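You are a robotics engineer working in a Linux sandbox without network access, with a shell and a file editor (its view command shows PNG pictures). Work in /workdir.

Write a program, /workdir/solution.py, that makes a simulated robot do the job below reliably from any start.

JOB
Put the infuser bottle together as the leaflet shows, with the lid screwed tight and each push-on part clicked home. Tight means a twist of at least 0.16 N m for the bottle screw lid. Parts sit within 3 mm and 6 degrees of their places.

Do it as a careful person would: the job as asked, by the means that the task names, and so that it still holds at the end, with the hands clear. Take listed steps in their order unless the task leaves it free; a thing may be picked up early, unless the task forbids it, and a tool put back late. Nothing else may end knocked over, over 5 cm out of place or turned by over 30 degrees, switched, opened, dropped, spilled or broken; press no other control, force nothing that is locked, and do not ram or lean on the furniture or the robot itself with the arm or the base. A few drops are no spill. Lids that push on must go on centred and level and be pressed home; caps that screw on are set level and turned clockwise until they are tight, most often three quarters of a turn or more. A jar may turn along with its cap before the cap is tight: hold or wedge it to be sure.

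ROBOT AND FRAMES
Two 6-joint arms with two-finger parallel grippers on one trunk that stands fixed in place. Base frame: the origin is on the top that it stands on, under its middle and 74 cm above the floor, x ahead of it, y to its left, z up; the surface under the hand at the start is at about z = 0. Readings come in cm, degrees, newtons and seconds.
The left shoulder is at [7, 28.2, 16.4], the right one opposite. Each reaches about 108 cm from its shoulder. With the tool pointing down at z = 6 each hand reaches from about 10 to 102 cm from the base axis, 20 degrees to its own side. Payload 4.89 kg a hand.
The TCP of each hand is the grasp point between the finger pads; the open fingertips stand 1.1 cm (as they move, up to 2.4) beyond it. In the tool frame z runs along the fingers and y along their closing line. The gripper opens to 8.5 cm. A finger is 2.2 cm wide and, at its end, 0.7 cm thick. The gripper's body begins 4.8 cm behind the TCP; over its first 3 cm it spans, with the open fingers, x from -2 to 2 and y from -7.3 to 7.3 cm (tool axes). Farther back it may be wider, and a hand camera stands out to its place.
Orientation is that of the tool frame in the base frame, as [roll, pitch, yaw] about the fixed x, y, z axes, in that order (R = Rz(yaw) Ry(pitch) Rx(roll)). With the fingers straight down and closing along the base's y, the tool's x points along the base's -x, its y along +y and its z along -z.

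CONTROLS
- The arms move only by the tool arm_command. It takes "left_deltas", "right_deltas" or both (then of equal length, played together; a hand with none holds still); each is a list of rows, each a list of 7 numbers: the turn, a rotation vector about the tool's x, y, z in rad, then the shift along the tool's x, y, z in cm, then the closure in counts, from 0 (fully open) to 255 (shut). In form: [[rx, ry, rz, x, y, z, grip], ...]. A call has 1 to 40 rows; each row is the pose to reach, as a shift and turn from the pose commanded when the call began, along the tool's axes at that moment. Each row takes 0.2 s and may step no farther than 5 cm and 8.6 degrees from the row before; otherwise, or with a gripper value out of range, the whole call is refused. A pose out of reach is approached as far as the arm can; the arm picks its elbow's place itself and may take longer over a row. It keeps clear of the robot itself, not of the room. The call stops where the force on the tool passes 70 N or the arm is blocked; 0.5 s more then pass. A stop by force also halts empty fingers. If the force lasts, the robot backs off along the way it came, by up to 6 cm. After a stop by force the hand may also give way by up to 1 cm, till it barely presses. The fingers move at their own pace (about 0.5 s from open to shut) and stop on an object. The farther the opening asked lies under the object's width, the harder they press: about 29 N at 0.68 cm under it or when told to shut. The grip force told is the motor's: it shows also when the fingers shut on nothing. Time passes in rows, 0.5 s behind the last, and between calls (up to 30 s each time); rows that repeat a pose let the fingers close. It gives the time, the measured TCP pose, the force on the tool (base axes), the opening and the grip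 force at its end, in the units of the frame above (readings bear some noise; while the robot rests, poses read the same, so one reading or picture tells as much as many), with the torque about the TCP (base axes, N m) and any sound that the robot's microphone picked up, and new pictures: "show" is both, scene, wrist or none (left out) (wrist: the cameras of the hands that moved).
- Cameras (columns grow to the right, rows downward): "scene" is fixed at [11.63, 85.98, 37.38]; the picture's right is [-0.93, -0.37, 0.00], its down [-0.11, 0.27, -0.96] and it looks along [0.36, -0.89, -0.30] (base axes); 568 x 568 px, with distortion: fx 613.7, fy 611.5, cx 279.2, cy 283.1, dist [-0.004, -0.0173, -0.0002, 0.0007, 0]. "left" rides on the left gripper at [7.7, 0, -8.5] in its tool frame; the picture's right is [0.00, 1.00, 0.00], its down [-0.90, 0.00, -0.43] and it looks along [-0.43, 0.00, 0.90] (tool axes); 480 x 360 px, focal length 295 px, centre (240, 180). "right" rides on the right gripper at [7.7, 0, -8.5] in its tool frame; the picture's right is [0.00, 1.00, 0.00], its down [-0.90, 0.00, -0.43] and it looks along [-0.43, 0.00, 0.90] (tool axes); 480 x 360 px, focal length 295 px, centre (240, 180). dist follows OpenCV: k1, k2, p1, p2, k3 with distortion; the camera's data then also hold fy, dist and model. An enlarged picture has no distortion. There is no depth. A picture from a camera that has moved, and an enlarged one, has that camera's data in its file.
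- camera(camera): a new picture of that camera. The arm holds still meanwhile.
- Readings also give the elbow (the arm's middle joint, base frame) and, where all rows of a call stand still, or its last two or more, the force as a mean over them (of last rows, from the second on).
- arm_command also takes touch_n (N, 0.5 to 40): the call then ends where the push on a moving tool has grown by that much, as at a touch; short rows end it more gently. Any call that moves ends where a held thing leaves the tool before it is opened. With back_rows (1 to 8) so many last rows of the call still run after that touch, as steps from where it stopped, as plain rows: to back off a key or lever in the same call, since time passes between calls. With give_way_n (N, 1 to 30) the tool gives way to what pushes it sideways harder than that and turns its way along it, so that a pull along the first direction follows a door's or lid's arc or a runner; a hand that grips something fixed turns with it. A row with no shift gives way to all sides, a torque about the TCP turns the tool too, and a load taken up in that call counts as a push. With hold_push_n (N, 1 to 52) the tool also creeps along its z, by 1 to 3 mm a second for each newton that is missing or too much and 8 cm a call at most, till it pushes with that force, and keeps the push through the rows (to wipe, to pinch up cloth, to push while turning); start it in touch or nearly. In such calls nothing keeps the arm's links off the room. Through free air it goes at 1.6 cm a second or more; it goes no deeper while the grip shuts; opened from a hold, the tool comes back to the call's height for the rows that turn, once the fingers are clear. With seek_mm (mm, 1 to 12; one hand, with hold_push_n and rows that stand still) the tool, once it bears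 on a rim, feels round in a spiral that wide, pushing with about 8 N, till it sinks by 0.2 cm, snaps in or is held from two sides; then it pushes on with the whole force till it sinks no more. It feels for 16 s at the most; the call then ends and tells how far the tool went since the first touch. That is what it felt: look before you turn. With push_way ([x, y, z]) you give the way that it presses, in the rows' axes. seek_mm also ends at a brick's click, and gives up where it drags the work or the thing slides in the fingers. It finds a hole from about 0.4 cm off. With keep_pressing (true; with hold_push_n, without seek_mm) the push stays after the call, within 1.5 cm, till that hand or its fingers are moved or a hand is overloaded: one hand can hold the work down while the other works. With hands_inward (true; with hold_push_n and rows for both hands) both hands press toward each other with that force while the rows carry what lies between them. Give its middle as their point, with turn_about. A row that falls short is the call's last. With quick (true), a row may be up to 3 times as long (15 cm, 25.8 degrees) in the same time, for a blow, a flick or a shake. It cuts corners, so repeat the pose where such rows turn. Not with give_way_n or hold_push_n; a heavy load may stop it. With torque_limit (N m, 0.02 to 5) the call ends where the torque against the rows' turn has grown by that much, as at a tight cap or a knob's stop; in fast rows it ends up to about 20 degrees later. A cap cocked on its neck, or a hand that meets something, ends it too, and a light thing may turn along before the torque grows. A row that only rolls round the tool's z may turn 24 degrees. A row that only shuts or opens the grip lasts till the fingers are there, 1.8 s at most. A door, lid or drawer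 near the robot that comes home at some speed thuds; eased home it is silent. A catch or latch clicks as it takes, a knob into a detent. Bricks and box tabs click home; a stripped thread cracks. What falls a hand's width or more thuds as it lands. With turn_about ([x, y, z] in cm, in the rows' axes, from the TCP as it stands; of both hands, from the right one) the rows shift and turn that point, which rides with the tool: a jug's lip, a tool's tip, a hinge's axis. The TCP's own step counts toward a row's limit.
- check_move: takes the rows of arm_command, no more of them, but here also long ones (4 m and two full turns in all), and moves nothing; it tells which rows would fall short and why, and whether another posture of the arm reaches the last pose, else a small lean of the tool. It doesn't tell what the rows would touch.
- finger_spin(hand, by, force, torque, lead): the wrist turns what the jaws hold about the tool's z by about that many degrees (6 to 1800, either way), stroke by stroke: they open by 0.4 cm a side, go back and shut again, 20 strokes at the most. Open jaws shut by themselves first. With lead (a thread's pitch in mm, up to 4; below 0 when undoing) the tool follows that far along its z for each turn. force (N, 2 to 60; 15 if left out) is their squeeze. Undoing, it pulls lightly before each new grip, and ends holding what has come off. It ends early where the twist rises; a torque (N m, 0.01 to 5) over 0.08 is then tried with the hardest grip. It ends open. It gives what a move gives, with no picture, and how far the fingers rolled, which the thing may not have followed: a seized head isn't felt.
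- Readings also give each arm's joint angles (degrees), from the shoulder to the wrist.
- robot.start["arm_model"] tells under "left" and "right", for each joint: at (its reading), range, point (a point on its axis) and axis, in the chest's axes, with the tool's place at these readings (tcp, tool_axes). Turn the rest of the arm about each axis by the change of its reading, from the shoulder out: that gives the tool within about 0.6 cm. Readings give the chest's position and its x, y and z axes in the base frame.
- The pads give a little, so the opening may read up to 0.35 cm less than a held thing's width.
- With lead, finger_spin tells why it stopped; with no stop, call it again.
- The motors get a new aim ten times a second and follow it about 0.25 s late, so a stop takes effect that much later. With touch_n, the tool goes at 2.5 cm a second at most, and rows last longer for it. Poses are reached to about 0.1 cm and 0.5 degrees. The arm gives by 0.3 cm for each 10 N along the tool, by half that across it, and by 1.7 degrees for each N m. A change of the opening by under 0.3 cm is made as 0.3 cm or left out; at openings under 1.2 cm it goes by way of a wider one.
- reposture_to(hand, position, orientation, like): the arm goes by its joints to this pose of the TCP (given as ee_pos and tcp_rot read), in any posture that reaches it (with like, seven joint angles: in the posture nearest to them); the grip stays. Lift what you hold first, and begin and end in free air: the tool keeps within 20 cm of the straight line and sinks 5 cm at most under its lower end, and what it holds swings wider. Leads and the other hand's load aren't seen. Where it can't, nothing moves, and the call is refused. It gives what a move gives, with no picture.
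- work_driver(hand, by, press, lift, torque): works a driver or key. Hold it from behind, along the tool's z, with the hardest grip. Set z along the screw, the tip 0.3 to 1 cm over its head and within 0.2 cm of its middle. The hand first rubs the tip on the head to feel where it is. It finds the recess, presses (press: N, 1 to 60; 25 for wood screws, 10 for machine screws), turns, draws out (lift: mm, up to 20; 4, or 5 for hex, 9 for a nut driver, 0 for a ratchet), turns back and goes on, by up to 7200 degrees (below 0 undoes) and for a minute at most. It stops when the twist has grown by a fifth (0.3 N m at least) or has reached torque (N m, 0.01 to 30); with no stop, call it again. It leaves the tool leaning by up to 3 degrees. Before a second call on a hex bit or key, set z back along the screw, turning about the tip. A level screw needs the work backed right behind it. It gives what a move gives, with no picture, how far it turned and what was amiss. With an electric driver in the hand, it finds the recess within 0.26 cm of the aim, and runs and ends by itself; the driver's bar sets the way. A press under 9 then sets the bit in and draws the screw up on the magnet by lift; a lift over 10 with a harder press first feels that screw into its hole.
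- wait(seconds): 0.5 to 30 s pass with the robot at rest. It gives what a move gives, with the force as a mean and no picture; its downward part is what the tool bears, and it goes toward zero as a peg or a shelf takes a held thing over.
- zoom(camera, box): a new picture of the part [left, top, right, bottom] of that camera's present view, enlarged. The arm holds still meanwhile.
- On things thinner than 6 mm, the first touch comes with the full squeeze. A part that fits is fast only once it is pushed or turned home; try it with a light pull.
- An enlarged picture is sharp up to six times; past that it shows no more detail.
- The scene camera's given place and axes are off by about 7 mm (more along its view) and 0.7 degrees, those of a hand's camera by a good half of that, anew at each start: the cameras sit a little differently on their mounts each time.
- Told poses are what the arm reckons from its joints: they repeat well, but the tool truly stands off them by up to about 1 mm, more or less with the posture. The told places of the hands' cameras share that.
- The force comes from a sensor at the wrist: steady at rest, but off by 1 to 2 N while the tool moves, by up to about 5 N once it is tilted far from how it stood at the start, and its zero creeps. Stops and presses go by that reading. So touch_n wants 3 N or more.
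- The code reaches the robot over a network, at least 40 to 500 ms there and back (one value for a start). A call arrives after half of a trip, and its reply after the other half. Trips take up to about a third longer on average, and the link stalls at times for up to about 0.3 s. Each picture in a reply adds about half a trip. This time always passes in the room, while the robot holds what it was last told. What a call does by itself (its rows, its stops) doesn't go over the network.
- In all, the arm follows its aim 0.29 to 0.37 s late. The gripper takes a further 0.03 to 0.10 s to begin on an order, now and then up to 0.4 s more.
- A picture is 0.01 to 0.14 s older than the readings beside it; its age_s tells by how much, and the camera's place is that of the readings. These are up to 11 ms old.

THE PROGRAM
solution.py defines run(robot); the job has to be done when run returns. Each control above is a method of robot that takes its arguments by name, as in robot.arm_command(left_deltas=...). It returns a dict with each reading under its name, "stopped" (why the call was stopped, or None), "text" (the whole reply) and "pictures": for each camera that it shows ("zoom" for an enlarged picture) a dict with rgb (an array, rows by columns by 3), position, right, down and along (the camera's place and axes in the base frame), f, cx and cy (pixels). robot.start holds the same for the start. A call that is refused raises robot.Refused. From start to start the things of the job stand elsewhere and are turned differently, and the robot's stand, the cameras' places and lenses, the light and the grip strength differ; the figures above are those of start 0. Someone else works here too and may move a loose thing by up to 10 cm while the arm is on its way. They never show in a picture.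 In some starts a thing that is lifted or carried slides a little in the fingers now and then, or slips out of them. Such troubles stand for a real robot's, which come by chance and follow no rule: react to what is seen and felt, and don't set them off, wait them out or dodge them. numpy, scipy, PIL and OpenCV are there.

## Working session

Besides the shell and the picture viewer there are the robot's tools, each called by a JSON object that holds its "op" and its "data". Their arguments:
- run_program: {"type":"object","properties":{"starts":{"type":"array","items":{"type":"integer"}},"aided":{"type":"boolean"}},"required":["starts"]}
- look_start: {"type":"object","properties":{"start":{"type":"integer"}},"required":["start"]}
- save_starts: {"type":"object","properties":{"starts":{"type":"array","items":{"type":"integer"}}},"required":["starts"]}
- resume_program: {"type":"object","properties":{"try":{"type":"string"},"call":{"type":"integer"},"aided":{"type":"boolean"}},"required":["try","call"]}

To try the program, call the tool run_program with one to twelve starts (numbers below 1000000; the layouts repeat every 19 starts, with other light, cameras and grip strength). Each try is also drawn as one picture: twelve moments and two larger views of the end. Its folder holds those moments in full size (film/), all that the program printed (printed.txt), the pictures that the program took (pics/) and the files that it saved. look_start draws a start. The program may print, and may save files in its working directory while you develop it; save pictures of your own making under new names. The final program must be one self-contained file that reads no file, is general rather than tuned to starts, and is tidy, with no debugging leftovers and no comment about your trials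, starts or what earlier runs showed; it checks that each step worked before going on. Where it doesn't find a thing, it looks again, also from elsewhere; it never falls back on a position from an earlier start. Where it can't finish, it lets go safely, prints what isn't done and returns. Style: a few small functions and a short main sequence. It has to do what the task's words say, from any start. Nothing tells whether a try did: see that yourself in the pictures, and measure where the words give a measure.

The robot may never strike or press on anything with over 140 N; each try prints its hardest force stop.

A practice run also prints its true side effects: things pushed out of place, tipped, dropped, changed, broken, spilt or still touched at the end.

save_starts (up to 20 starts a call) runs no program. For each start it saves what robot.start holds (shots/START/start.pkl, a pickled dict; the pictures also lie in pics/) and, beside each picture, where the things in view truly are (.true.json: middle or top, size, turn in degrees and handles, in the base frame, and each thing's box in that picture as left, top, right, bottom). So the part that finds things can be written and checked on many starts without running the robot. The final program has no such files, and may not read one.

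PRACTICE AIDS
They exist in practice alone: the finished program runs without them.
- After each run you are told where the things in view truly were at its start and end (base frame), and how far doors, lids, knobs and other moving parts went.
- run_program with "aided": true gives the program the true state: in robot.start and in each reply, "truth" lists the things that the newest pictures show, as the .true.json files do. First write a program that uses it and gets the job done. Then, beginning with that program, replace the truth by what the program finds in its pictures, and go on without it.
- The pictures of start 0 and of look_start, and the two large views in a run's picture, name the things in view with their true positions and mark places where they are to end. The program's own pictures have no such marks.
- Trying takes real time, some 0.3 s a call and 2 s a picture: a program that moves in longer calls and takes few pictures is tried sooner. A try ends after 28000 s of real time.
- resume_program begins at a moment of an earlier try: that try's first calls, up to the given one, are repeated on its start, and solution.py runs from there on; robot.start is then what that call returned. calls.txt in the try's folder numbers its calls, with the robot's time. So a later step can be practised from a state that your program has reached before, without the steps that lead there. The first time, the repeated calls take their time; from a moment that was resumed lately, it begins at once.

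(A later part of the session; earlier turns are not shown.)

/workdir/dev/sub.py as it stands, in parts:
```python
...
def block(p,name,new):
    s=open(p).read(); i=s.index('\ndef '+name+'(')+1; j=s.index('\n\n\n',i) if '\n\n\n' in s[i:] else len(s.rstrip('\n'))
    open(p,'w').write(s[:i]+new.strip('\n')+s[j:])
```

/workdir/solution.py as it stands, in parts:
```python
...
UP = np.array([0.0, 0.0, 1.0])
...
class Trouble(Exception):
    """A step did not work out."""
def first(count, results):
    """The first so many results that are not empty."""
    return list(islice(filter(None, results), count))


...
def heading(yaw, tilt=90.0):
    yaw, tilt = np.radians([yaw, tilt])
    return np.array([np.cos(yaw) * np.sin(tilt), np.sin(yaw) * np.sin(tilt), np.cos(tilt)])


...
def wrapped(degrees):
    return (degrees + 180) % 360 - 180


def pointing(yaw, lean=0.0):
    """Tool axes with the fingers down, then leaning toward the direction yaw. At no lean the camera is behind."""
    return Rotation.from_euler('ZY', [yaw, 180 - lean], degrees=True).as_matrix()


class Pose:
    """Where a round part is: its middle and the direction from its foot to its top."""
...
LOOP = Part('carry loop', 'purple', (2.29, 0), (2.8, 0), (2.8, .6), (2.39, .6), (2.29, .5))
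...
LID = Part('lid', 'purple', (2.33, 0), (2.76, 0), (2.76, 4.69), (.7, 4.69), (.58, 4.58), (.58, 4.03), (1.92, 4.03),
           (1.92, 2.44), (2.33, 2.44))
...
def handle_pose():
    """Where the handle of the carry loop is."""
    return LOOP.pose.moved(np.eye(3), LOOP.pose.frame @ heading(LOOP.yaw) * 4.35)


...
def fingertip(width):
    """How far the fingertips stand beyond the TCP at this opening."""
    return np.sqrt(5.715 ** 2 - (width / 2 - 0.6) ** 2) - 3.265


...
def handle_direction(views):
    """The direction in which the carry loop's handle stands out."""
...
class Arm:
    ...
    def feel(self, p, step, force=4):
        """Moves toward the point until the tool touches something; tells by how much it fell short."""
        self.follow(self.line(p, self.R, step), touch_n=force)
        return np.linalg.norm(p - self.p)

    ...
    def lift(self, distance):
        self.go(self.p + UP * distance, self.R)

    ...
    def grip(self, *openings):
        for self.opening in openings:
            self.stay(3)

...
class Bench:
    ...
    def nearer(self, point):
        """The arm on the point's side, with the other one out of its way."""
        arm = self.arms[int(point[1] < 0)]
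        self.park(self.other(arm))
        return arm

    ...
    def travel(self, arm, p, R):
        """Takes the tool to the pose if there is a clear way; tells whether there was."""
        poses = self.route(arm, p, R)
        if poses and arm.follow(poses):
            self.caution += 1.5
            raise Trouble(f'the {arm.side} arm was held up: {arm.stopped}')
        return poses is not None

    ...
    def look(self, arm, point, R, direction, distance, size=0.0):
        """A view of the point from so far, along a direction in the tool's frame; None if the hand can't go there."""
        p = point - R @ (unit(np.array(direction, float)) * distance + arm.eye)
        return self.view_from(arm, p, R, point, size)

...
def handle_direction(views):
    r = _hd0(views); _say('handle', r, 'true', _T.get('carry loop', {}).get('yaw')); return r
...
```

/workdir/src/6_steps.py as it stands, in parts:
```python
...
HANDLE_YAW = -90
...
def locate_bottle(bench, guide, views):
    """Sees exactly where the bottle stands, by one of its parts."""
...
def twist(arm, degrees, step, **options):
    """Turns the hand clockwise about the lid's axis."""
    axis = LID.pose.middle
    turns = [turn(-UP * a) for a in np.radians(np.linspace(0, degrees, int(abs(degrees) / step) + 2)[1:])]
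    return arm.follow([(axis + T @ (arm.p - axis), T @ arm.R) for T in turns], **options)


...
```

```bash
cd /workdir; cat src/1_kit.py src/2_sight.py
```

```text
"""Assembles the infuser bottle. Lengths are in cm, angles in degrees, forces in N."""
from collections import Counter
from itertools import islice, permutations, product

import cv2
import numpy as np
from scipy.ndimage import gaussian_filter1d
from scipy.optimize import least_squares
from scipy.spatial import ConvexHull
from scipy.spatial.distance import cdist
from scipy.spatial.transform import Rotation

UP = np.array([0.0, 0.0, 1.0])
BOARD_TOP = 0.9


class Trouble(Exception):
    """A step did not work out."""


def first(count, results):
    """The first so many results that are not empty."""
    return list(islice(filter(None, results), count))


def best_first(scored):
    return sorted(scored, key=lambda item: -item[0])


def unit(v):
    return v / np.linalg.norm(v, axis=-1, keepdims=True)


def turn(vector):
    return cv2.Rodrigues(np.array(vector, float))[0]


def rotation_vector(R):
    return Rotation.from_matrix(R).as_rotvec()


def angle(a, b):
    return np.degrees(np.arccos(np.clip(a @ b, -1, 1)))


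def swing(a, b):
    """The shortest rotation that takes direction a to direction b."""
    normal = np.cross(a, b) + [1e-9, 0, 0]
    return turn(unit(normal) * np.radians(angle(a, b)))


def heading(yaw, tilt=90.0):
    yaw, tilt = np.radians([yaw, tilt])
    return np.array([np.cos(yaw) * np.sin(tilt), np.sin(yaw) * np.sin(tilt), np.cos(tilt)])


def azimuth(v):
    return np.degrees(np.arctan2(v[1], v[0]))


def wrapped(degrees):
    return (degrees + 180) % 360 - 180


def pointing(yaw, lean=0.0):
    """Tool axes with the fingers down, then leaning toward the direction yaw. At no lean the camera is behind."""
    return Rotation.from_euler('ZY', [yaw, 180 - lean], degrees=True).as_matrix()


class Pose:
    """Where a round part is: its middle and the direction from its foot to its top."""

    def __init__(self, middle, axis=UP):
        self.middle, self.axis = np.array(middle, float), unit(np.array(axis, float))
        self.frame = swing(UP, self.axis)
        self.tilt = angle(UP, self.axis)

    def moved(self, R, shift):
        return Pose(R @ self.middle + shift, R @ self.axis)


class Part:
    """A solid of revolution, given by its cross-section as (radius, height) corners."""

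    def __init__(self, name, colour, *corners):
        self.name, self.colour = name, colour
        self.radius, self.height = np.max(corners, axis=0)
        self.section = np.array(corners, float) - [0, self.height / 2]
        self.size = np.hypot(self.radius, self.height / 2)
        self.solid = np.zeros((int(self.height * 50) + 4, int(self.radius * 50) + 3), np.uint8)
        cv2.fillPoly(self.solid, [np.int32(np.round(np.array(corners) * 50 + [0, 1]))], 1)
        self.solid = cv2.erode(self.solid, np.ones((3, 3)))
        self.sides = list(zip(self.section, np.roll(self.section, -1, axis=0)))
        self.grain = self.size / 24
        self.skin = np.vstack([circle(r, z, self.grain)[0] for a, b in self.sides
                               for r, z in np.linspace(a, b, int(np.linalg.norm(b - a) / self.grain) + 2)])
        rows, columns = np.nonzero(self.solid)
        balance = np.average(rows, weights=columns) / 50
        self.tipping = np.degrees(np.arctan2(self.section[:2, 0].max(), balance))
        self.rests = rests(self.section, [0, balance - self.height / 2])
        self.pose, self.yaw, self.decoys = None, 0.0, []

    def contains(self, points):
        local = (points - self.pose.middle) @ self.pose.frame
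        r, z = np.hypot(local[..., 0], local[..., 1]), local[..., 2] + self.height / 2
        rows, columns = self.solid.shape
        return self.solid[np.clip(z * 50 + 1.5, 0, rows - 1).astype(int),
                          np.minimum(r * 50 + 0.5, columns - 1).astype(int)] > 0

    def distance(self, points, pose=None):
        """How far the points are from the cylinder that encloses the part."""
        pose = pose or self.pose
        x, y, z = ((points - pose.middle) @ pose.frame).T
        return outside(np.hypot(x, y) - self.radius, np.abs(z) - self.height / 2)

    def girth(self, height):
        return np.nonzero(self.solid[int(height * 50) + 1])[0].max() / 25 + 0.04

    def surface(self, pose):
        return self.skin @ pose.frame.T + pose.middle

    def at(self, height, pose=None):
        """The point of its axis that lies so far from its foot."""
        pose = pose or self.pose
        return pose.middle + pose.axis * (height - self.height / 2)


def rests(section, balance):
    """How a part with this section and point of balance can lie on a flat top, as (tilt, height of its middle)."""
    outline = np.vstack([section, section * [-1, 1]])
    hull = ConvexHull(outline)
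    return sorted((np.degrees(np.arccos(-nz)), -offset)
                  for (nr, nz, offset), (a, b) in zip(hull.equations, outline[hull.simplices])
                  if nr > -1e-6 and min((balance - a) @ unit(b - a), (balance - b) @ unit(a - b)) > -0.11 * offset)


def circle(radius, z, spacing):
    """Points round the z axis, and their outward directions."""
    a = np.linspace(0, 2 * np.pi, int(2 * np.pi * radius / spacing) + 1, endpoint=False)
    outward = np.column_stack([np.cos(a), np.sin(a), 0 * a])
    return outward * radius + UP * z, outward


def outside(*gaps):
    """Distance from a box-like solid, given how far a point lies beyond each of its faces."""
    gaps = np.array(gaps)
    return np.linalg.norm(np.maximum(gaps, 0), axis=0) + np.minimum(gaps.max(axis=0), 0)


BOOT = Part('boot', 'purple', (0, 0), (2.9, 0), (2.98, .1), (2.98, 2.36), (2.78, 2.36), (2.62, 2.22), (2.62, .4),
            (0, .4))
BODY = Part('body', 'pink', (0, 0), (2.5, 0), (2.6, .1), (2.6, 12.72), (2.18, 12.72), (2.18, 15), (1.97, 15),
            (1.97, 12.5), (2.33, 12.5), (2.33, .4), (0, .4))
SLEEVE = Part('sleeve', 'green', (2.65, 0), (2.96, 0), (2.96, 4.96), (2.65, 4.96))
LOOP = Part('carry loop', 'purple', (2.29, 0), (2.8, 0), (2.8, .6), (2.39, .6), (2.29, .5))
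BASKET = Part('basket', 'green', (0, 0), (1.7, 0), (1.8, .15), (1.8, 8.48), (2.2, 8.48), (2.2, 8.76), (1.83, 8.76),
              (1.83, 9.7), (1.65, 9.7), (1.54, 9.58), (1.54, .43), (0, .43))
STICK = Part('ice stick', 'blue', (0, 0), (1, 0), (1.1, .15), (1.1, 7.68), (.88, 7.68), (.79, 7.6), (.79, 7.02),
             (0, 7.02))
STOPPER = Part('stopper', 'white', (0, 0), (.62, 0), (.73, .1), (.73, .56), (1.1, .56), (1.1, .79), (.6, .79),
               (.6, 1.88), (.5, 1.99), (0, 1.99))
STRAINER = Part('strainer', 'orange', (1.25, 0), (1.45, 0), (1.45, .56), (1.85, .56), (1.85, .76), (.5, .76),
                (.5, 1.61), (.4, 1.71), (0, 1.71), (0, .5), (1.25, .5))
RING = Part('seal ring', 'white', (1.89, 0), (2.22, 0), (2.22, .47), (1.97, .47), (1.89, .4))
LID = Part('lid', 'purple', (2.33, 0), (2.76, 0), (2.76, 4.69), (.7, 4.69), (.58, 4.58), (.58, 4.03), (1.92, 4.03),
           (1.92, 2.44), (2.33, 2.44))
SPOUT = Part('spout', 'white', (.34, 0), (.55, 0), (.55, .64), (1.15, .64), (1.15, .86), (.72, .86), (.72, 2.62),
             (.66, 2.69), (.34, 2.69))
CAP = Part('cap', 'green', (.75, 0), (1.15, 0), (1.15, 2.07), (.95, 2.28), (0, 2.28), (0, 1.8), (.75, 1.8))
PARTS = [BOOT, BODY, SLEEVE, LOOP, BASKET, STICK, STOPPER, STRAINER, RING, LID, SPOUT, CAP]
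HANDLE = Part('handle', 'purple', (0, 0), (1.45, 0), (1.45, .8), (0, .8))


def handle_pose():
    """Where the handle of the carry loop is."""
    return LOOP.pose.moved(np.eye(3), LOOP.pose.frame @ heading(LOOP.yaw) * 4.35)


# ---------------------------------------------------------------- seeing

HUES = {'green': (60, 150), 'blue': (185, 235), 'purple': (250, 300), 'orange': (5, 34), 'wood': (15, 50)}


class View:
    """A picture from a hand's camera, with the hand as it stood."""

    def __init__(self, arm, picture):
        self.arm, self.p, self.R, self.width = arm, arm.p, arm.R, arm.width
        self.f, self.centre = picture['f'], np.array([picture['cx'], picture['cy']]) - 0.5
        self.log = np.log(cv2.GaussianBlur(np.float32(picture['rgb']), (0, 0), 0.7) + 8)
        chroma = self.log - self.log[..., 1:2]
        grey = (np.abs(chroma).max(axis=2) < 0.25) & (self.log[..., 1] > 4.2)
        if grey.mean() > 0.1:
            self.log -= np.median(chroma[grey], axis=0)
        self.masks = {}

    @property
    def eye(self):
        return self.p + self.R @ self.arm.eye

    def project(self, points):
        local = (points - self.eye) @ self.R @ self.arm.lens
        return self.centre + self.f * local[..., :2] / np.maximum(local[..., 2:], 0.1)

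    def scale(self, point):
        """Pixels to the centimetre at that point."""
        return self.f / max((point - self.eye) @ self.R @ self.arm.lens[:, 2], 1)

    def ground(self, pixel, z):
        """The point at height z that the pixel shows."""
        ray = self.R @ self.arm.lens @ [*(pixel - self.centre), self.f]
        return self.eye + ray * (z - self.eye[2]) / min(ray[2], -1e-3)

    def shows(self, points):
        """Which points lie within the picture and not behind the fingers."""
        pixels = self.project(points)
        within = ((pixels > 1) & (pixels < np.array(self.log.shape[1::-1]) - 2)).all(axis=1)
        local = (points - self.p) @ self.R
        ray = self.arm.eye - local
        share = (np.linspace(-1.2, 1.2, 7)[:, None] - local[:, 0]) / (ray[:, 0] + 1e-9)
        _, y, z = (local + share[..., None] * ray).T
        back, out = fingertip(self.width) - z, np.abs(y) - self.width / 2
        finger = (back > -0.08) & (out > -0.08) & (out < np.interp(back, [0.3, 0.6, 3, 5], [0.8, 1.5, 1.6, 4]))
        return within & ~(((finger | (z < -4.5) & (np.abs(y) < 7)) & (share.T > 0) & (share.T < 1)).any(axis=1))

    def mask(self, colour):
        """The pixels that have this colour."""
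        if colour not in self.masks:
            red, green, blue = cv2.split(self.log)
            hue, strength, _ = cv2.split(cv2.cvtColor(np.exp(self.log) / 255, cv2.COLOR_RGB2HSV))
            if colour == 'pink':
                found = ((red + blue) / 2 - green > 0.045) & (strength < 0.4) & (green > 3.9)
            elif colour == 'grey':
                found = (strength < 0.2) & (green > 3.7)
            elif colour == 'white':
                small = cv2.resize(np.uint8(self.log * 40), None, fx=60 / self.f, fy=60 / self.f)
                around = cv2.resize(cv2.medianBlur(small, 13), green.shape[::-1]) / 40
                found = (strength < 0.25) & (blue - around[..., 2] > 0.14)
            else:
                low, high = HUES[colour]
                found = (hue > low) & (hue < high) & (strength > (0.68 if colour == 'orange' else 0.3))
            self.masks[colour] = np.float32(found)
        return self.masks[colour]


def fingertip(width):
    """How far the fingertips stand beyond the TCP at this opening."""
    return np.sqrt(5.715 ** 2 - (width / 2 - 0.6) ** 2) - 3.265


def sample(image, pixels):
    return cv2.remap(image, np.float32(pixels), None, cv2.INTER_LINEAR, borderMode=cv2.BORDER_REPLICATE)


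def hidden(points, eye, part):
    """Which points the part hides from the eye."""
    rays = unit(eye - points)
    nearest = ((part.pose.middle - points) * rays).sum(axis=1)
    miss = np.linalg.norm(points + rays * nearest[:, None] - part.pose.middle, axis=1)
    result = (miss < part.size) & (nearest > -part.size)
    steps = np.maximum(nearest[result, None] + np.arange(-part.size, part.size, 0.1), 0.05)
    result[result] = part.contains(points[result, None] + rays[result, None] * steps[..., None]).any(axis=1)
    return result


def edges(part, view):
    """Points on the edges and outlines of the part that the view shows, their directions and weights."""
    eye = (view.eye - part.pose.middle) @ part.pose.frame
    normals = unit(np.array([[b[1] - a[1], a[0] - b[0]] for a, b in part.sides]))
    pieces = []
    for (a, b), normal, before in zip(part.sides, normals, np.roll(normals, 1, axis=0)):
        if a[0] > 0:
            points, outward = circle(*a, part.grain)
            facing = sum(((outward * n[0] + UP * n[1]) * (eye - points)).sum(axis=1) > 0 for n in (normal, before))
            pieces.append((points, np.cross(UP, outward), np.array([0, 1, 0.4])[facing]))
        cosine = (normal @ a - normal[1] * eye[2]) / max(normal[0] * np.hypot(*eye[:2]), 1e-6)
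        if normal[0] > 0.1 and abs(cosine) < 1:
            line = np.linspace(a, b, int(np.linalg.norm(b - a) / part.grain) + 3)[1:-1]
            for side in (-1, 1):
                outward = heading(azimuth(eye) + side * np.degrees(np.arccos(cosine)))
                plane = np.array([outward, UP])
                pieces.append((line @ plane, np.tile(unit(b - a) @ plane, (len(line), 1)), np.ones(len(line))))
    points, tangents, weights = (np.concatenate(column) for column in zip(*pieces))
    points, tangents = points @ part.pose.frame.T + part.pose.middle, tangents @ part.pose.frame.T
    keep = (weights > 0) & view.shows(points)
    for other in PARTS:
        if other.pose and (other is part or other is not BODY):
            keep[keep] = ~hidden(points[keep], view.eye, other)
    return points[keep], tangents[keep], weights[keep]


def evidence(part, view, reach):
    """Across each expected edge: how much the picture looks like one, and how a pose change moves it."""
    points, tangents, weights = edges(part, view)
    if len(points) < 20:
        return None
    scale = view.scale(part.pose.middle)
    pixels = view.project(points)
    along = unit(view.project(points + 0.01 * tangents) - pixels)
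    across = along[:, ::-1] * [-1, 1]
    gradient = np.stack([((view.project(points + 0.01 * e) - pixels) * across).sum(axis=1) * 100 / scale
                         for e in np.eye(3)], axis=1)
    motion = np.hstack([gradient, np.cross(points - part.pose.middle, gradient)])
    step = reach / 30 * scale
    spots = pixels[:, None] + across[:, None] * np.arange(-30, 31)[:, None] * step
    blur = max(0.8, step)
    image, offset = cv2.GaussianBlur(view.log, (0, 0), blur), across[:, None] * blur * 1.5
    contrast = np.linalg.norm(sample(image, spots + offset) - sample(image, spots - offset), axis=2)
    strength = contrast ** 2 / (contrast ** 2 + (0.085 if part is BODY else 0.12) ** 2)
    peaks = contrast >= cv2.dilate(contrast, np.ones((1, 2 * int(blur / step) + 1)))
    if part.colour != 'pink':
        mask = view.mask('grey' if part.colour == 'white' else part.colour)
        strength *= np.maximum(sample(mask, spots + offset * 1.5), sample(mask, spots - offset * 1.5))
    return strength * peaks, motion, weights / weights.sum(), np.full(len(points), 1 / scale)


def fit(part, views, doubt):
    """Moves the part's pose onto the edges in the views and returns the share of them that is found.

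    The rows of doubt are the shifts and turns (rad) by which the pose may be off.
    """
    doubt = np.array(doubt, float)
    start, change = part.pose, np.zeros(len(doubt))
    spread = np.linalg.norm(doubt * np.repeat([1, part.size], 3), axis=1).max()
    draws = np.random.default_rng(0).normal(size=(900, len(doubt)))
    draws[0] = 0
    for share in (1, 0.5, 0.2, 0.08, 0):
        reach = max(2.5 * spread * share, 0.25)
        tables = [table for table in (evidence(part, view, reach) for view in views) if table]
        if not tables:
            part.pose = start
            return 0.0
        peaks, motion, weights, pixel = (np.concatenate(column) for column in zip(*tables))
        motion, offsets = motion @ doubt.T, np.linspace(-reach, reach, 61)
        step = np.zeros(len(doubt))
        if spread * share > 0.03:
            near = cv2.GaussianBlur(peaks, (15, 1), 2.5)[::3]
            columns = np.clip(draws * share @ motion[::3].T / reach * 30 + 30.5, 0, 60).astype(int)
            votes = np.minimum(near[np.arange(len(near)), columns], 0.16) @ weights[::3]
            step = draws[np.argmax(votes * (1 - 0.01 * ((change + draws * share) ** 2).sum(axis=1)))] * share
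        for width in np.geomspace(reach / 8, reach / 16, 6):
            width = np.maximum(width, 0.8 * pixel)[:, None]
            match = peaks * np.exp(-0.5 * ((offsets - (motion @ step)[:, None]) / width) ** 2)
            found = match.max(axis=1)
            target = match @ offsets / (match.sum(axis=1) + 1e-9)
            weighted = motion.T * weights * found * 10 / width[:, 0] ** 2
            step = np.linalg.solve(weighted @ motion + np.eye(len(doubt)), weighted @ target - change)
        change += step
        part.pose = Pose(start.middle + change @ doubt[:, :3], turn(change @ doubt[:, 3:]) @ start.axis)
    return found @ weights / len(tables)


def refit(part, views, *doubts):
    """Fits the part once for each doubt and keeps the best result, with a bias toward the earlier ones."""
    start, results = part.pose, []
    for rank, doubt in enumerate(doubts):
        part.pose = start
        score = fit(part, views, doubt)
        results.append((score * 0.83 ** rank, score, part.pose))
    _, score, part.pose = best_first(results)[0]
    return score


def loosely(side, height, tilt):
    """Doubt about a pose: to the sides, in height and in its direction."""
    return np.diag([side, side, height, *np.radians([tilt] * 3)])


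def fit_mount(arm, views):
    """Finds how the camera sits on the hand from views of the boot on the board; tells whether they agree."""
    guess, sightings = BOOT.pose, []
    for view in views:
        BOOT.pose = guess
        if fit(BOOT, [view], loosely(0.5, 0.5, 0)) > 0.3:
            sightings.append((view, (BOOT.pose.middle - view.eye) @ view.R @ arm.lens))

    def misses(x):
        middle, result = np.array([*x[6:], BOARD_TOP + BOOT.height / 2]), [x[:3] / 0.4, x[3:6] / 0.01]
        for view, seen in sightings:
            miss = ((middle - view.p) @ view.R - arm.eye - x[:3]) @ arm.lens @ turn(x[3:6]) - seen
            result.append((miss - 0.75 * unit(seen) * (miss @ unit(seen))) / 0.025)
        return np.concatenate(result)

    best = least_squares(misses, [0] * 6 + [*guess.middle[:2]], loss='soft_l1', x_scale='jac')
    BOOT.pose = Pose([*best.x[6:], BOARD_TOP + BOOT.height / 2])
    arm.eye, arm.lens = arm.eye + best.x[:3], arm.lens @ turn(best.x[3:6])
    return len(sightings) >= 4 and np.abs(best.fun).max() < 5
```

```bash
cd /workdir; cat src/3_find.py src/4_arm.py; cat dev/hooks.py
```

```text
def likeness(part, pose, view, reach):
    """How well the part's colour fills its outline and stops there, at the best place within reach of the pose."""
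    cell = view.scale(pose.middle) * part.grain * 1.1
    centre, half, margin = view.project(pose.middle), 32, int(reach / part.grain / 1.1)
    dots = np.round((view.project(part.surface(pose)) - centre) / cell).astype(int)
    shape = np.zeros((2 * half + 1, 2 * half + 1), np.float32)
    shape[tuple(np.clip(dots + half, 0, 2 * half).T[::-1])] = 1
    rim = cv2.dilate(shape, np.ones((2 * max(2, int(0.3 / part.grain)) + 1,) * 2)) - shape
    steps = np.arange(-half - margin, half + margin + 1) * cell
    patch = cv2.remap(view.mask(part.colour), *np.float32(np.meshgrid(steps + centre[0], steps + centre[1])),
                      cv2.INTER_LINEAR)
    scores = cv2.matchTemplate(patch, shape / shape.sum() - rim / rim.sum(), cv2.TM_CCORR)
    _, score, _, spot = cv2.minMaxLoc(scores)
    return score, Pose(view.ground(centre + (np.array(spot) - margin) * cell, pose.middle[2]), pose.axis)


def guesses(part, views, rests, top):
    """Resting poses in which the part would explain a patch of its colour, the likeliest first."""
    found = []
    for view in views:
        _, _, stats, centres = cv2.connectedComponentsWithStats(np.uint8(view.mask(part.colour)))
        for (*_, width, height, area), centre in zip(stats[1:], centres[1:]):
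            spot = view.ground(centre, BOARD_TOP + rests[0][1])
            scale = view.scale(spot)
            extent = max(width, height) / scale
            if area / scale ** 2 < 0.5 * part.radius * part.height or not part.size < extent < 6 * part.size + 8:
                continue
            if not top.could_hold(spot):
                continue
            for tilt, rise in rests:
                middle, reach = view.ground(centre, top.height(spot) + rise), 0.5 + max(extent / 2 - part.radius, 0)
                yaws = range(0, 360, 15 if part.size > 4 else 30) if 1 < tilt < 179 else [0]
                found += best_first(likeness(part, Pose(middle, heading(yaw, tilt)), view, reach) for yaw in yaws)[:4]
    distinct = []
    for score, pose in best_first(found):
        near = [other for other in distinct if np.linalg.norm(pose.middle - other.middle) < 1]
        if score > 0.3 and len(near) < 5 and all(angle(pose.axis, other.axis) > 25 for other in near):
            distinct.append(pose)
    return distinct


def sightings(part, views, rests, top, close):
    """Poses in which the close or wide views may show the part, with scores."""
    found, before = [], part.pose
    for guess in guesses(part, views, rests, top)[:10]:
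        part.pose = guess
        showing = [view for view in views if view.shows(part.surface(guess)[::99]).mean() > 0.8]
        if showing:
            score = fit(part, showing, loosely(0.4, 0.4, 7 if close or 1 < guess.tilt < 179 else 3))
            score *= np.mean([likeness(part, part.pose, view, 0.3)[0] for view in showing])
            if part in (LID, CAP) and guess.tilt > 179:
                score *= 1.3  # the hollow adds faint edges, which lower the share that is found
            found.append((score / (1 + ((part.pose.middle[2] - guess.middle[2]) / 0.8) ** 4), part.pose))
    part.pose = before
    return found


def neck_first(pose, views):
    """The body's pose, turned end for end if the fine lines of its thread show at the other end."""
    neck = np.array([circle(2.2, z, 0.3)[0] for z in np.arange(5.3, 7.1, 0.1)]) @ pose.frame.T
    views = [view for view in views if view.shows(np.array([BODY.at(1, pose), BODY.at(14, pose)])).all()]
    here, there = (sum(np.median(np.abs(np.diff(sample(view.log[..., 1], view.project(pose.middle + end)), axis=0)))
                       for view in views) for end in (neck, -neck))
    return Pose(pose.middle, -pose.axis) if there > 1.2 * here else pose


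def handle_direction(views):
    """The direction in which the carry loop's handle stands out."""
    bend = np.radians(np.arange(-90, 91, 15))
    centres = np.array([(x, 0, 0.1) for x in (3.1, 3.4, 3.7, 4) * 2 + (4.35,) * len(bend)])
    outward = np.array([(0, 1, 0)] * 4 + [(0, -1, 0)] * 4 + [(np.cos(a), np.sin(a), 0) for a in bend])
    shape = np.vstack([centres + outward * radius for radius in (0.95, 1.25, 0.65, 1.55)])
    signs = np.repeat([1, 1, -1, -1], len(centres))
    yaws = np.arange(-180, 180, 0.5)
    points = np.vstack([shape @ (LOOP.pose.frame @ turn(UP * a)).T for a in np.radians(yaws)]) + LOOP.pose.middle
    votes = np.zeros(len(yaws))
    for view in views:
        purple = sample(view.mask('purple'), view.project(points).reshape(len(yaws), -1, 2))
        votes += (purple - 0.5) * view.shows(points).reshape(purple.shape) @ signs
    return yaws[np.argmax(gaussian_filter1d(votes, 3, mode='wrap'))]


def coverage(views, points, colour):
    """For each point of a grid, the share of the views that show it in which it has this colour."""
    shown = np.array([view.shows(points.reshape(-1, 3)).reshape(points.shape[:2]) for view in views])
    found = np.array([sample(view.mask(colour), view.project(points)) for view in views])
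    return (shown * found).sum(axis=0) / np.maximum(shown.sum(axis=0), 1)


class Worktop:
    """The board, the low fittings on it, and the leaflet, tumblers and wall round it."""

    def __init__(self, views):
        x, y = np.meshgrid(np.arange(6, 62, 0.25), np.arange(-60, 60, 0.25), indexing='ij')
        points = np.dstack([x, y, np.full(x.shape, BOARD_TOP)])
        wood = coverage(views, points, 'wood')
        board = cv2.boxFilter(coverage(views, points, 'grey') - wood, -1, (305, 121), borderType=cv2.BORDER_CONSTANT)
        self.centre = points.reshape(-1, 3)[np.argmax(board), :2]
        self.fittings = points[(wood > 0.45) & (self.beyond(points).T < -1)]
        across = points[:1] * [0, 1, 0] + [self.centre[0] + 20.5, 0, 4.3]
        page = coverage(views, across, 'grey') - coverage(views, across, 'wood')
        self.leaflet = y[0, np.argmax(cv2.boxFilter(page, -1, (169, 1), borderType=cv2.BORDER_CONSTANT))]

    def beyond(self, points):
        """How far the points lie outside the board's outline."""
        return outside(*(np.abs(points[..., :2] - self.centre) - [15, 38]).T)

    def height(self, point):
        return BOARD_TOP if self.beyond(point) < 0 else 0.0

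    def distance(self, points):
        """How far the points are above the top, and how far from the leaflet, the tumblers and the wall."""
        ahead, aside, z = points[:, 0] - self.centre[0], np.abs(points[:, 1] - self.centre[1]), points[:, 2]
        leaflet = outside((17.6 - ahead) * 0.83 + z * 0.56, np.abs(points[:, 1] - self.leaflet) - 22.5, z - 26.5)
        tumblers = outside(17 - ahead, 42 - aside, z - 9.5)
        below = np.minimum(z, outside(self.beyond(points), z - BOARD_TOP))
        return below, np.min([leaflet, tumblers, 37 - ahead], axis=0)

    def could_hold(self, point):
        ahead, aside = point[0] - self.centre[0], abs(point[1] - self.centre[1])
        beside_leaflet = abs(point[1] - self.leaflet) > 21 and aside < 43
        return point[0] > 0 and ahead < 36 and aside < 65 and (ahead < 17.6 or beside_leaflet)


# ---------------------------------------------------------------- moving

JOINTS = [0, 1, 3, 4, 5, 6]
WRIST = 24


def hand_balls(width):
    """Balls (x, y, z, radius) in the tool's frame that make up the hand at this opening."""
    tip, half = fingertip(width), width / 2
    side = [(x, half + 0.35, tip - 0.35, 0.35) for x in (-0.75, 0, 0.75)]
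    side += [(x, half + 0.65, tip - back, 0.75) for x in (-0.4, 0.4) for back in (1.3, 2.3, 3.3)]
    side += [(0, half + 1.2, tip - 4.3, 1.4), (0, half + 2.3, tip - 5.2, 1.4), (0, 1.8, -7, 2),
             (0, 4.2 + half / 2, -5.4 - half / 5, 1.5), (0, 5.2 + half / 5, -6.4 - half / 2, 1.6),
             (7.75, 1.1, -10.15, 2.3), (5, 0, -11.5, 2), (-4.1, 0.8, -10.3, 2.1)]
    stem = [(0, 0, -9, 3.9), (0, 0, -12, 3.9), (0, 0, -15, 4.5), (0, 0, -19, 4.8), (0, 0, -WRIST, 6)]
    return np.vstack([side, np.multiply(side, [1, -1, 1, 1]), stem])


class Arm:
    """An arm with its gripper and camera, and the part that it holds."""

    def __init__(self, robot, side):
        start, model = robot.start, robot.start['arm_model'][side]
        chest, origin = np.array(start['chest axes']), start['chest position']
        self.robot, self.side, self.sign = robot, side, 1 if side == 'left' else -1
        self.zero, self.limits, points, axes = (np.array(model[k])[JOINTS] for k in ('at', 'range', 'point', 'axis'))
        self.points, self.axes = points @ chest + origin, unit(axes @ chest)
        self.tcp, self.tool = model['tcp'] @ chest + origin, (model['tool_axes'] @ chest).T
        self.limits[[2, 4], 0], self.limits[2, 1] = 10, 160
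        self.load, self.held, self.loose, self.steadying, self.clicks = None, None, 8.5, False, 0
        self.home = np.array([44, 42 * self.sign, 30])
        self.parked = self.balls(self.inverse(self.home, pointing(0)), 8.5)
        self.read(start)
        camera = start['pictures'][side]
        self.opening, self.f, self.eye = self.width, camera['f'], (camera['position'] - self.p) @ self.R
        self.lens = self.R.T @ np.column_stack([camera[key] for key in ('right', 'down', 'along')])

    def read(self, reply):
        self.p, self.joints, self.width, self.moment = (
            np.array(reply[f'{self.side}_{key}']) for key in ('ee_pos', 'joint angles', 'width', 'moment'))
        self.R = Rotation.from_euler('xyz', reply[f'{self.side}_tcp_rot'], degrees=True).as_matrix()
        self.joints, self.stopped = self.joints[JOINTS], reply['stopped']
        self.roll = -self.sign * self.joints[5]
        self.clicks += 'snap' in str(reply.get('heard'))
        if self.load:
            self.load.pose = self.held.moved(self.R, self.p)

    def hold(self, part):
        """Notes that the part, where it is now, moves with the hand."""
        self.load, self.held = part, part.pose.moved(self.R.T, -self.p @ self.R)

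    def lose_load(self):
        part, self.load = self.load, None
        part.pose = None
        raise Trouble(f'the {part.name} slipped out of the fingers')

    def forward(self, joints):
        """The tool's pose, and the joints' points and axes, at these joint angles."""
        R, shift, points, axes = np.eye(3), np.zeros(3), [], []
        for point, axis, change in zip(self.points, self.axes, np.radians(joints - self.zero)):
            points.append(R @ point + shift)
            axes.append(R @ axis)
            R = R @ turn(axis * change)
            shift = points[-1] - R @ point
        return R @ self.tcp + shift, R @ self.tool, np.array(points), np.array(axes)

    def inverse(self, p, R, spare=4):
        """The joint angles for this pose of the tool, so far from their limits, or None."""
        wrist = (p - WRIST * R[:, 2] - self.points[0])[:2]
        swivel = -self.sign * azimuth(wrist) - np.degrees(np.arcsin(min(13.3 / np.linalg.norm(wrist), 1)))
        joints = np.array([swivel, 0, 100, 100, 90, 0])
        for _ in range(30):
            now, axes_now, points, axes = self.forward(joints)
            error = np.r_[(p - now) / 30, rotation_vector(R @ axes_now.T)]
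            if np.abs(error).max() < 1e-3:
                joints[5] = wrapped(joints[5])
                within = (joints > self.limits[:, 0] + spare) & (joints < self.limits[:, 1] - spare)
                return joints if within.all() and abs(joints[0] - swivel) < 25 else None
            jacobian = np.hstack([np.cross(axes, now - points) / 30, axes])
            change = np.linalg.solve(jacobian @ jacobian.T + 1e-4 * np.eye(6), jacobian @ error)
            joints += np.degrees(change) * min(1, 0.6 / np.abs(change).max())
        return None

    def through(self, stops):
        """Joint angles a row apart that lead through the stops; none if a stop is out of reach."""
        if any(joints is None for joints in stops):
            return []
        path = []
        for a, b in zip(stops, stops[1:]):
            places = [self.forward(joints)[0] for joints in np.linspace(a, b, 9)]
            turned = np.linalg.norm((b - a) @ self.forward((a + b) / 2)[3])
            rows = max(2 * np.linalg.norm(np.diff(places, axis=0), axis=1).max(), turned / 6, *np.abs(b - a) / 6)
            path += [*np.linspace(a, b, int(rows + 0.9) + 1)[1:], b] if rows > 0.1 else []
        return path or stops[-1:]

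    def hand(self, p, R, width):
        """The balls of the hand and the points of its load, with the tool in this pose."""
        balls = hand_balls(width)
        if self.load:
            balls = np.vstack([balls, np.pad(self.load.surface(self.held)[::37], ((0, 0), (0, 1)))])
        return np.column_stack([balls[:, :3] @ R.T + p, balls[:, 3]])

    def balls(self, joints, width):
        """The balls of the hand, its load and the arm's links at these joint angles."""
        p, R, points, _ = self.forward(joints)
        bends = [points[0] - 8 * UP, *points[:2], points[2] + points[1] - points[0], *points[2:5], p - WRIST * R[:, 2]]
        links = np.vstack([np.linspace(a, b, int(np.linalg.norm(b - a) / 5) + 2) for a, b in zip(bends, bends[1:])])
        return np.vstack([self.hand(p, R, width), np.pad(links, ((0, 0), (0, 1)), constant_values=5.5)])

    def rows(self, poses):
        grip = int(np.clip(round(255 * (1 - self.opening / 8.5)), 0, 255))
        rows, last = [], np.zeros(3)
        for p, R in poses:
            short = rotation_vector(self.R.T @ R)
            last = min(short, short - 2 * np.pi * unit(short + 1e-9), key=lambda v: np.linalg.norm(v - last))
            rows.append([*last.tolist(), *((p - self.p) @ self.R).tolist(), grip])
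        return {f'{self.side}_deltas': rows}

    def allows(self, poses):
        """Whether the robot can take the tool through these poses."""
        reply = self.robot.check_move(**self.rows(poses[::-1][::len(poses) // 20 + 1][::-1]))
        return not reply.get(f'{self.side} hand would fall short')

    def follow(self, poses, **options):
        """Takes the tool through the poses; tells why, if it was stopped on the way."""
        for start in range(0, len(poses), 40):
            try:
                self.read(self.robot.arm_command(**self.rows(poses[start:start + 40]), **options))
            except self.robot.Refused as refusal:
                raise Trouble(f'a move of the {self.side} arm was refused: {refusal}')
            pinched = abs(self.width - self.opening) > 0.12 or self.load is RING and self.opening > 1
            if self.load and (not pinched or 'left the tool' in str(self.stopped)):
                self.lose_load()
            if self.stopped:
                break
        return self.stopped

    def line(self, p, R, step=3.0):
        shift, rotation = p - self.p, rotation_vector(R @ self.R.T)
        count = int(max(np.linalg.norm(shift) / step, np.degrees(np.linalg.norm(rotation)) / 7)) + 1
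        return [(self.p + shift * k, turn(rotation * k) @ self.R) for k in np.linspace(0, 1, count + 1)[1:]]

    def go(self, p, R):
        """Moves straight to the pose and settles exactly there."""
        for _ in range(3):
            if self.follow(self.line(p, R) + [(p, R)]) or np.linalg.norm(self.p - p) < 0.04:
                break
        if np.linalg.norm(self.p - p) > 0.5:
            raise Trouble(f'the {self.side} arm was held up: {self.stopped}')

    def feel(self, p, step, force=4):
        """Moves toward the point until the tool touches something; tells by how much it fell short."""
        self.follow(self.line(p, self.R, step), touch_n=force)
        return np.linalg.norm(p - self.p)

    def back_off(self, distance):
        self.go(self.p - self.R[:, 2] * distance, self.R)

    def lift(self, distance):
        self.go(self.p + UP * distance, self.R)

    def stay(self, rows, **options):
        self.follow([(self.p, self.R)] * rows, **options)

    def grip(self, *openings):
        for self.opening in openings:
            self.stay(3)

    def view(self, point=None, size=0.0):
        """A picture from this hand's camera: all of it, or enlarged to show so much round the point."""
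        centre, half = np.array([240, 180]), 180
        if size:
            seen = ((point - self.p) @ self.R - self.eye) @ self.lens
            half = np.clip(self.f * size / max(seen[2], 1), 30, 180)
            centre = centre + self.f * seen[:2] / max(seen[2], 1)
        size = np.array([half * 8 / 3, half * 2])
        corner = np.clip(centre - size / 2, 0, [480, 360] - size)
        reply = self.robot.zoom(camera=self.side, box=[int(v) for v in (*corner, *corner + size)])
        return View(self, reply['pictures']['zoom'])


# ================================================================ practice hooks (not in the final program)
import pickle as _pk, time as _tm, traceback as _tb
np.set_printoptions(precision=2, suppress=True, linewidth=200)
_N = {'bottle boot':BOOT,'bottle body':BODY,'grip sleeve':SLEEVE,'carry loop':LOOP,'infuser basket':BASKET,'ice stick':STICK,'ice stick stopper':STOPPER,'strainer':STRAINER,'seal ring':RING,'bottle screw lid':LID,'drinking spout':SPOUT,'spout cap':CAP}
_T, _S, _REC = {}, dict(calls=0, clock=0, depth=0, bench=None, view=0), []
class _Robot:
    def __init__(s, r): s.r, s.start, s.Refused = r, r.start, r.Refused
    def __getattr__(s, name):
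        def call(**kw):
            rep = getattr(s.r, name)(**kw)
            _S['calls'] += 1; _S['clock'] = rep.get('clock', _S['clock'])
            if _S['calls'] > 1500 or _S['clock'] > 3000 or _tm.process_time() > 1200: raise RuntimeError('watchdog')
            if name == 'zoom':
                for t in rep.get('truth') or []:
                    if t['name'] in _N: _T[_N[t['name']].name] = t
            if name == 'check_move':
                for k in rep:
                    if 'fall short' in k and rep[k]: _say('check:', rep[k][:40], '...', rep[k][rep[k].find('(') :][:110])
            if name == 'arm_command':
                side = 'left' if 'left_deltas' in kw else 'right'
                opts = {k: v for k, v in kw.items() if 'deltas' not in k}
                rows = kw[side + '_deltas']; still = len(rows) == 3 and np.abs(np.array(rows)[:, :6]).max() < 1e-6
                if still: opts['grip'] = round(8.5 * (1 - rows[0][6] / 255), 2); opts['gf'] = rep[side + '_grip_force']
                opts.pop('push_way', 0)
                if rep['stopped'] or rep.get('heard') or opts:
                    w = rep[side + '_width']
                    _say(' ', side[0], opts, 'p', np.array(rep[side + '_ee_pos']), 'tip %.2f' % (rep[side + '_ee_pos'][2] - fingertip(w)), 'w', w, 'F', rep[side + '_wrist_force'], 'Mz', rep[side + '_moment'][2], 'j6', rep[side + '_joint angles'][6], (rep['stopped'] or '')[:60], rep.get('heard') or '')
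            return rep
        return call
_LOG = open('log.txt', 'w')
def _say(*a): print('[%d %.0fs]' % (_S['calls'], _S['clock']) + ' ' * _S['depth'], *a, file=_LOG, flush=True)
def _err(part):
    t = _T.get(part.name)
    if not part.pose: return 'none' + (f" true {t['centre']} tilt {t['tilt']}" if t else '')
    s = f'{part.pose.middle} tilt {part.pose.tilt:.1f}'
    if t:
        c = np.array(t['centre'], float)
        if part is LOOP: c = c - 1.5 * heading(t['yaw']) - [0, 0, .1]
        s += f" err {part.pose.middle - c} true tilt {t['tilt']}"
        if part is LOOP: s += f" yaw {part.yaw} true {t['yaw']}"
        elif part.pose.tilt > 20: s += f" az {azimuth(part.pose.axis):.0f} true yaw {t['yaw']}"
    return s
def _trace(name, quiet=False):
    f = globals()[name]
    def g(*a, **k):
        parts = [x.part if isinstance(x, Step) else x for x in (*a, *[y[0] for y in a if isinstance(y, list) and len(y) == 1]) if isinstance(x, (Step, Part))] or [x.load for x in a if isinstance(x, Arm) and x.load]
        if not quiet: _say('>', name, *[p.name for p in parts], *[x.side for x in a if isinstance(x, Arm)])
        _S['depth'] += 1
        try: r = f(*a, **k)
        except Trouble as e:
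            _S['depth'] -= 1; _say('!', name, e); raise
        _S['depth'] -= 1
        if name == 'identify' and len(a[1]) > 1:
            for p in a[1]:
                if p.name in _T and not (p.pose and p.pose.tilt < 5 and _T[p.name]['tilt'] < 5 and np.linalg.norm(p.pose.middle - _T[p.name]['centre']) < .4 + 1.6 * (p is LOOP)): _say('= seen', p.name, _err(p), 'true', _T[p.name]['centre'])
        elif quiet: _say('=', name, *[p.name + ' ' + _err(p) for p in parts[:1]], '->', (r[0].side, r[1].style, 'w %.2f' % r[1].width) if isinstance(r, tuple) else '' if isinstance(r, View) else r)
        return r
    globals()[name] = g
_fit0, _view0 = fit, Arm.view
def _view(arm, *a):
    v = _view0(arm, *a); v.n = _S['view']; _S['view'] += 1; v.truth = dict(_T); return v
Arm.view = _view
_init0 = View.__init__
def _init(s, arm, picture):
    _init0(s, arm, picture); s.pic = picture
View.__init__ = _init
def fit(part, views, doubt):
    import sys
    who = sys._getframe(1).f_code.co_name
    if who == 'refit': who = sys._getframe(2).f_code.co_name
    before = {p.name: (p.pose.middle, p.pose.axis) for p in PARTS if p.pose}
    r = _fit0(part, views, doubt)
    if who == 'sightings' and any(f.name == 'look_again' for f in _tb.extract_stack()) and r > 0.25:
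        _say('cand', part.name, 'score %.2f' % r, 'lik %.2f' % np.mean([likeness(part, part.pose, v, .3)[0] for v in views]), _err(part))
    if who not in ('sightings', 'fit_mount'):
        _say('fit', who, part.name, [v.n for v in views], 'score %.2f' % r, 'moved', part.pose.middle - before[part.name][0], _err(part))
    if who != 'fit_mount':
        for v in views:
            if not hasattr(v, 'kept'):
                v.kept = 1
                _REC.append(dict(n=v.n, who=who, part=part.name, poses=before, side=v.arm.side, p=v.p, R=v.R, w=float(v.width), eye=v.arm.eye, lens=v.arm.lens, truth=v.truth,
                                 pic=dict(f=v.pic['f'], cx=v.pic['cx'], cy=v.pic['cy'], png=cv2.imencode('.png', v.pic['rgb'])[1])))
    return r
_hd0 = handle_direction
def handle_direction(views):
    r = _hd0(views); _say('handle', r, 'true', _T.get('carry loop', {}).get('yaw')); return r
for _n in TRACE.split(): _trace(_n)
for _n in QUIET.split(): _trace(_n, True)
_mount0, _stock0, _run0 = mount, take_stock, run
def _dump(bench):
    st = dict(poses={p.name: p.pose and (p.pose.middle, p.pose.axis) for p in PARTS}, bottle=[p.name for p in bench.bottle], yaw=LOOP.yaw, top=bench.top.__dict__,
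              arms=[(a.eye, a.lens, a.opening) for a in bench.arms], start={k: bench.arms[0].robot.start[k] for k in ('arm_model',)}, f=bench.arms[0].f)
    _pk.dump(st, open('state_%d.pkl' % _S['calls'], 'wb'))
def mount(bench, step):
    _dump(bench)
    r = _mount0(bench, step)
    if r and step.part is STICK and 'ice stick' not in _T: _say('STICK off %.2f' % np.hypot(*(STICK.pose.middle - BASKET.pose.middle)[:2]))
    if r and step.part is STICK and 'ice stick' in _T:
        _say('STICK off %.2f' % np.hypot(*(STICK.pose.middle - BASKET.pose.middle)[:2]), 'true', np.subtract(_T['ice stick']['centre'], _T['basket']['centre'])[:2])
    return r
def take_stock(bench):
    if not RESUME:
        _stock0(bench)
        for a in bench.arms: _say('mount', a.side, a.eye)
        return
    st = _S['state']; byname = {p.name: p for p in PARTS}
    for n, q in st['poses'].items(): byname[n].pose = q and Pose(*q)
    LOOP.yaw = st.get('yaw', -90)
    bench.bottle = [byname[n] for n in st['bottle']]
    bench.top = Worktop.__new__(Worktop); bench.top.__dict__.update(st['top'])
    for a, (a.eye, a.lens, a.opening) in ((a, x) for a, x in zip(bench.arms, st['arms'])): pass
    STEPS[:] = [s for s in STEPS if s.part not in bench.bottle]
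def run(robot):
    r = _Robot(robot)
    if RESUME:
        st = _S['state'] = _pk.loads(bytes.fromhex(RESUME)); _S['calls'] = st['calls']
        z = np.zeros(3)
        r.start = {**robot.start, **st['start'], 'pictures': {s: dict(f=st['f'], position=z, right=z, down=z, along=z) for s in ('left', 'right')}}
    t = _tm.process_time()
    try: _run0(r)
    except Exception as e: _say(_tb.format_exc() if not isinstance(e, Trouble) else ''); print('EXC', repr(e))
    finally:
        _pk.dump(_REC, open('views.pkl', 'wb')); _say('END cpu %.0f' % (_tm.process_time() - t))
```

```bash
cd /workdir; cat dev/sub.py; cat dev/build.py; python - <<'E'
import sys; sys.path.insert(0,'dev')
from sub import sub, block
block('src/6_steps.py','align_handle','''def see_handle(bench, arm):
    """Looks by how much the carry loop's handle is turned from where it should stand."""
    arm.opening, middle = 8.5, LOOP.pose.middle + heading(LOOP.yaw) + UP
    views = first(2, (bench.look(arm, middle, pointing(yaw), heading(180, 12), 30, 6.5)
                      for yaw in (0, 90, -90, 45, -45)))
    locate_bottle(bench, LID, views)
    LOOP.pose = Pose([*LID.pose.middle[:2], LOOP.pose.middle[2]])
    LOOP.yaw = handle_direction(views)
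    return wrapped(LOOP.yaw - HANDLE_YAW)


def align_handle(bench):
    """Leads the carry loop's handle back between the fingers if it has turned along with the lid."""
    for _ in range(6):
        arm = bench.nearer(handle_pose().middle)
        amiss = see_handle(bench, arm)
        if abs(amiss) < 3.5:
            return
        arm.opening, R = 4.2, pointing(LOOP.yaw + 180)
        p = handle_pose().middle + heading(LOOP.yaw) * 0.5 + UP * (fingertip(2.7) - 0.3)
        if bench.travel(arm, p + UP * 10, R):
            if arm.feel(p, 0.4) < 0.3:
                arm.grip(2.7)
                twist(arm, np.clip(amiss + np.sign(amiss), -45, 45), 3)
                arm.grip(4.2)
            arm.lift(10)
    raise Trouble('the handle of the carry loop does not stand as the leaflet shows')
''')
E
python dev/build.py; python dev/lint.py; tail -c 300 solution.py; grep -n "def see_handle" -A32 src/6_steps.py | head -50
```

```text
def sub(p,*pairs):
    s=open(p).read()
    for a,b in pairs:
        assert s.count(a)==1,(p,a,s.count(a)); s=s.replace(a,b)
    open(p,'w').write(s)
def block(p,name,new):
    s=open(p).read(); i=s.index('\ndef '+name+'(')+1; j=s.index('\n\n\n',i) if '\n\n\n' in s[i:] else len(s.rstrip('\n'))
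    open(p,'w').write(s[:i]+new.strip('\n')+s[j:])
"""python dev/build.py [final | RUNDIR CALL] [extra.py]"""
import sys,glob,pickle,os
src=''.join(open(f).read() for f in sorted(glob.glob('/workdir/src/*.py')))
args=[a for a in sys.argv[1:] if not a.endswith('.py')]; extra=[a for a in sys.argv[1:] if a.endswith('.py')]
if args!=['final']:
    res=''
    if args:
        st=pickle.load(open(f'{args[0]}/state_{args[1]}.pkl','rb')); st['calls']=int(args[1]); res=pickle.dumps(st).hex()
    src+=f'\nRESUME={res!r}\n'+open('/workdir/dev/trace.txt').read()+open('/workdir/dev/hooks.py').read()+''.join(open(e).read() for e in extra)
compile(src,'solution.py','exec')
open('/workdir/solution.py','w').write(src); print(len(src.splitlines()),'lines')
1657 lines
unused globals set()
unused attrs set()
1528 lines
g=z) for s in ('left', 'right')}}
    t = _tm.process_time()
    try: _run0(r)
    except Exception as e: _say(_tb.format_exc() if not isinstance(e, Trouble) else ''); print('EXC', repr(e))
    finally:
        _pk.dump(_REC, open('views.pkl', 'wb')); _say('END cpu %.0f' % (_tm.process_time() - t))
672:def see_handle(bench, arm):
673-    """Looks by how much the carry loop's handle is turned from where it should stand."""
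674-    arm.opening, middle = 8.5, LOOP.pose.middle + heading(LOOP.yaw) + UP
675-    views = first(2, (bench.look(arm, middle, pointing(yaw), heading(180, 12), 30, 6.5)
676-                      for yaw in (0, 90, -90, 45, -45)))
677-    locate_bottle(bench, LID, views)
678-    LOOP.pose = Pose([*LID.pose.middle[:2], LOOP.pose.middle[2]])
679-    LOOP.yaw = handle_direction(views)
680-    return wrapped(LOOP.yaw - HANDLE_YAW)
681-
682-
683-def align_handle(bench):
684-    """Leads the carry loop's handle back between the fingers if it has turned along with the lid."""
685-    for _ in range(6):
686-        arm = bench.nearer(handle_pose().middle)
687-        amiss = see_handle(bench, arm)
688-        if abs(amiss) < 3.5:
689-            return
690-        arm.opening, R = 4.2, pointing(LOOP.yaw + 180)
691-        p = handle_pose().middle + heading(LOOP.yaw) * 0.5 + UP * (fingertip(2.7) - 0.3)
692-        if bench.travel(arm, p + UP * 10, R):
693-            if arm.feel(p, 0.4) < 0.3:
694-                arm.grip(2.7)
695-                twist(arm, np.clip(amiss + np.sign(amiss), -45, 45), 3)
696-                arm.grip(4.2)
697-            arm.lift(10)
698-    raise Trouble('the handle of the carry loop does not stand as the leaflet shows')
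699-
700-
701-def withdraw(bench):
702-    """Lets go of everything and takes both hands away."""
703-    for action, subject in ((free_hands, bench), *((bench.park, arm) for arm in bench.arms)):
704-        try:
```

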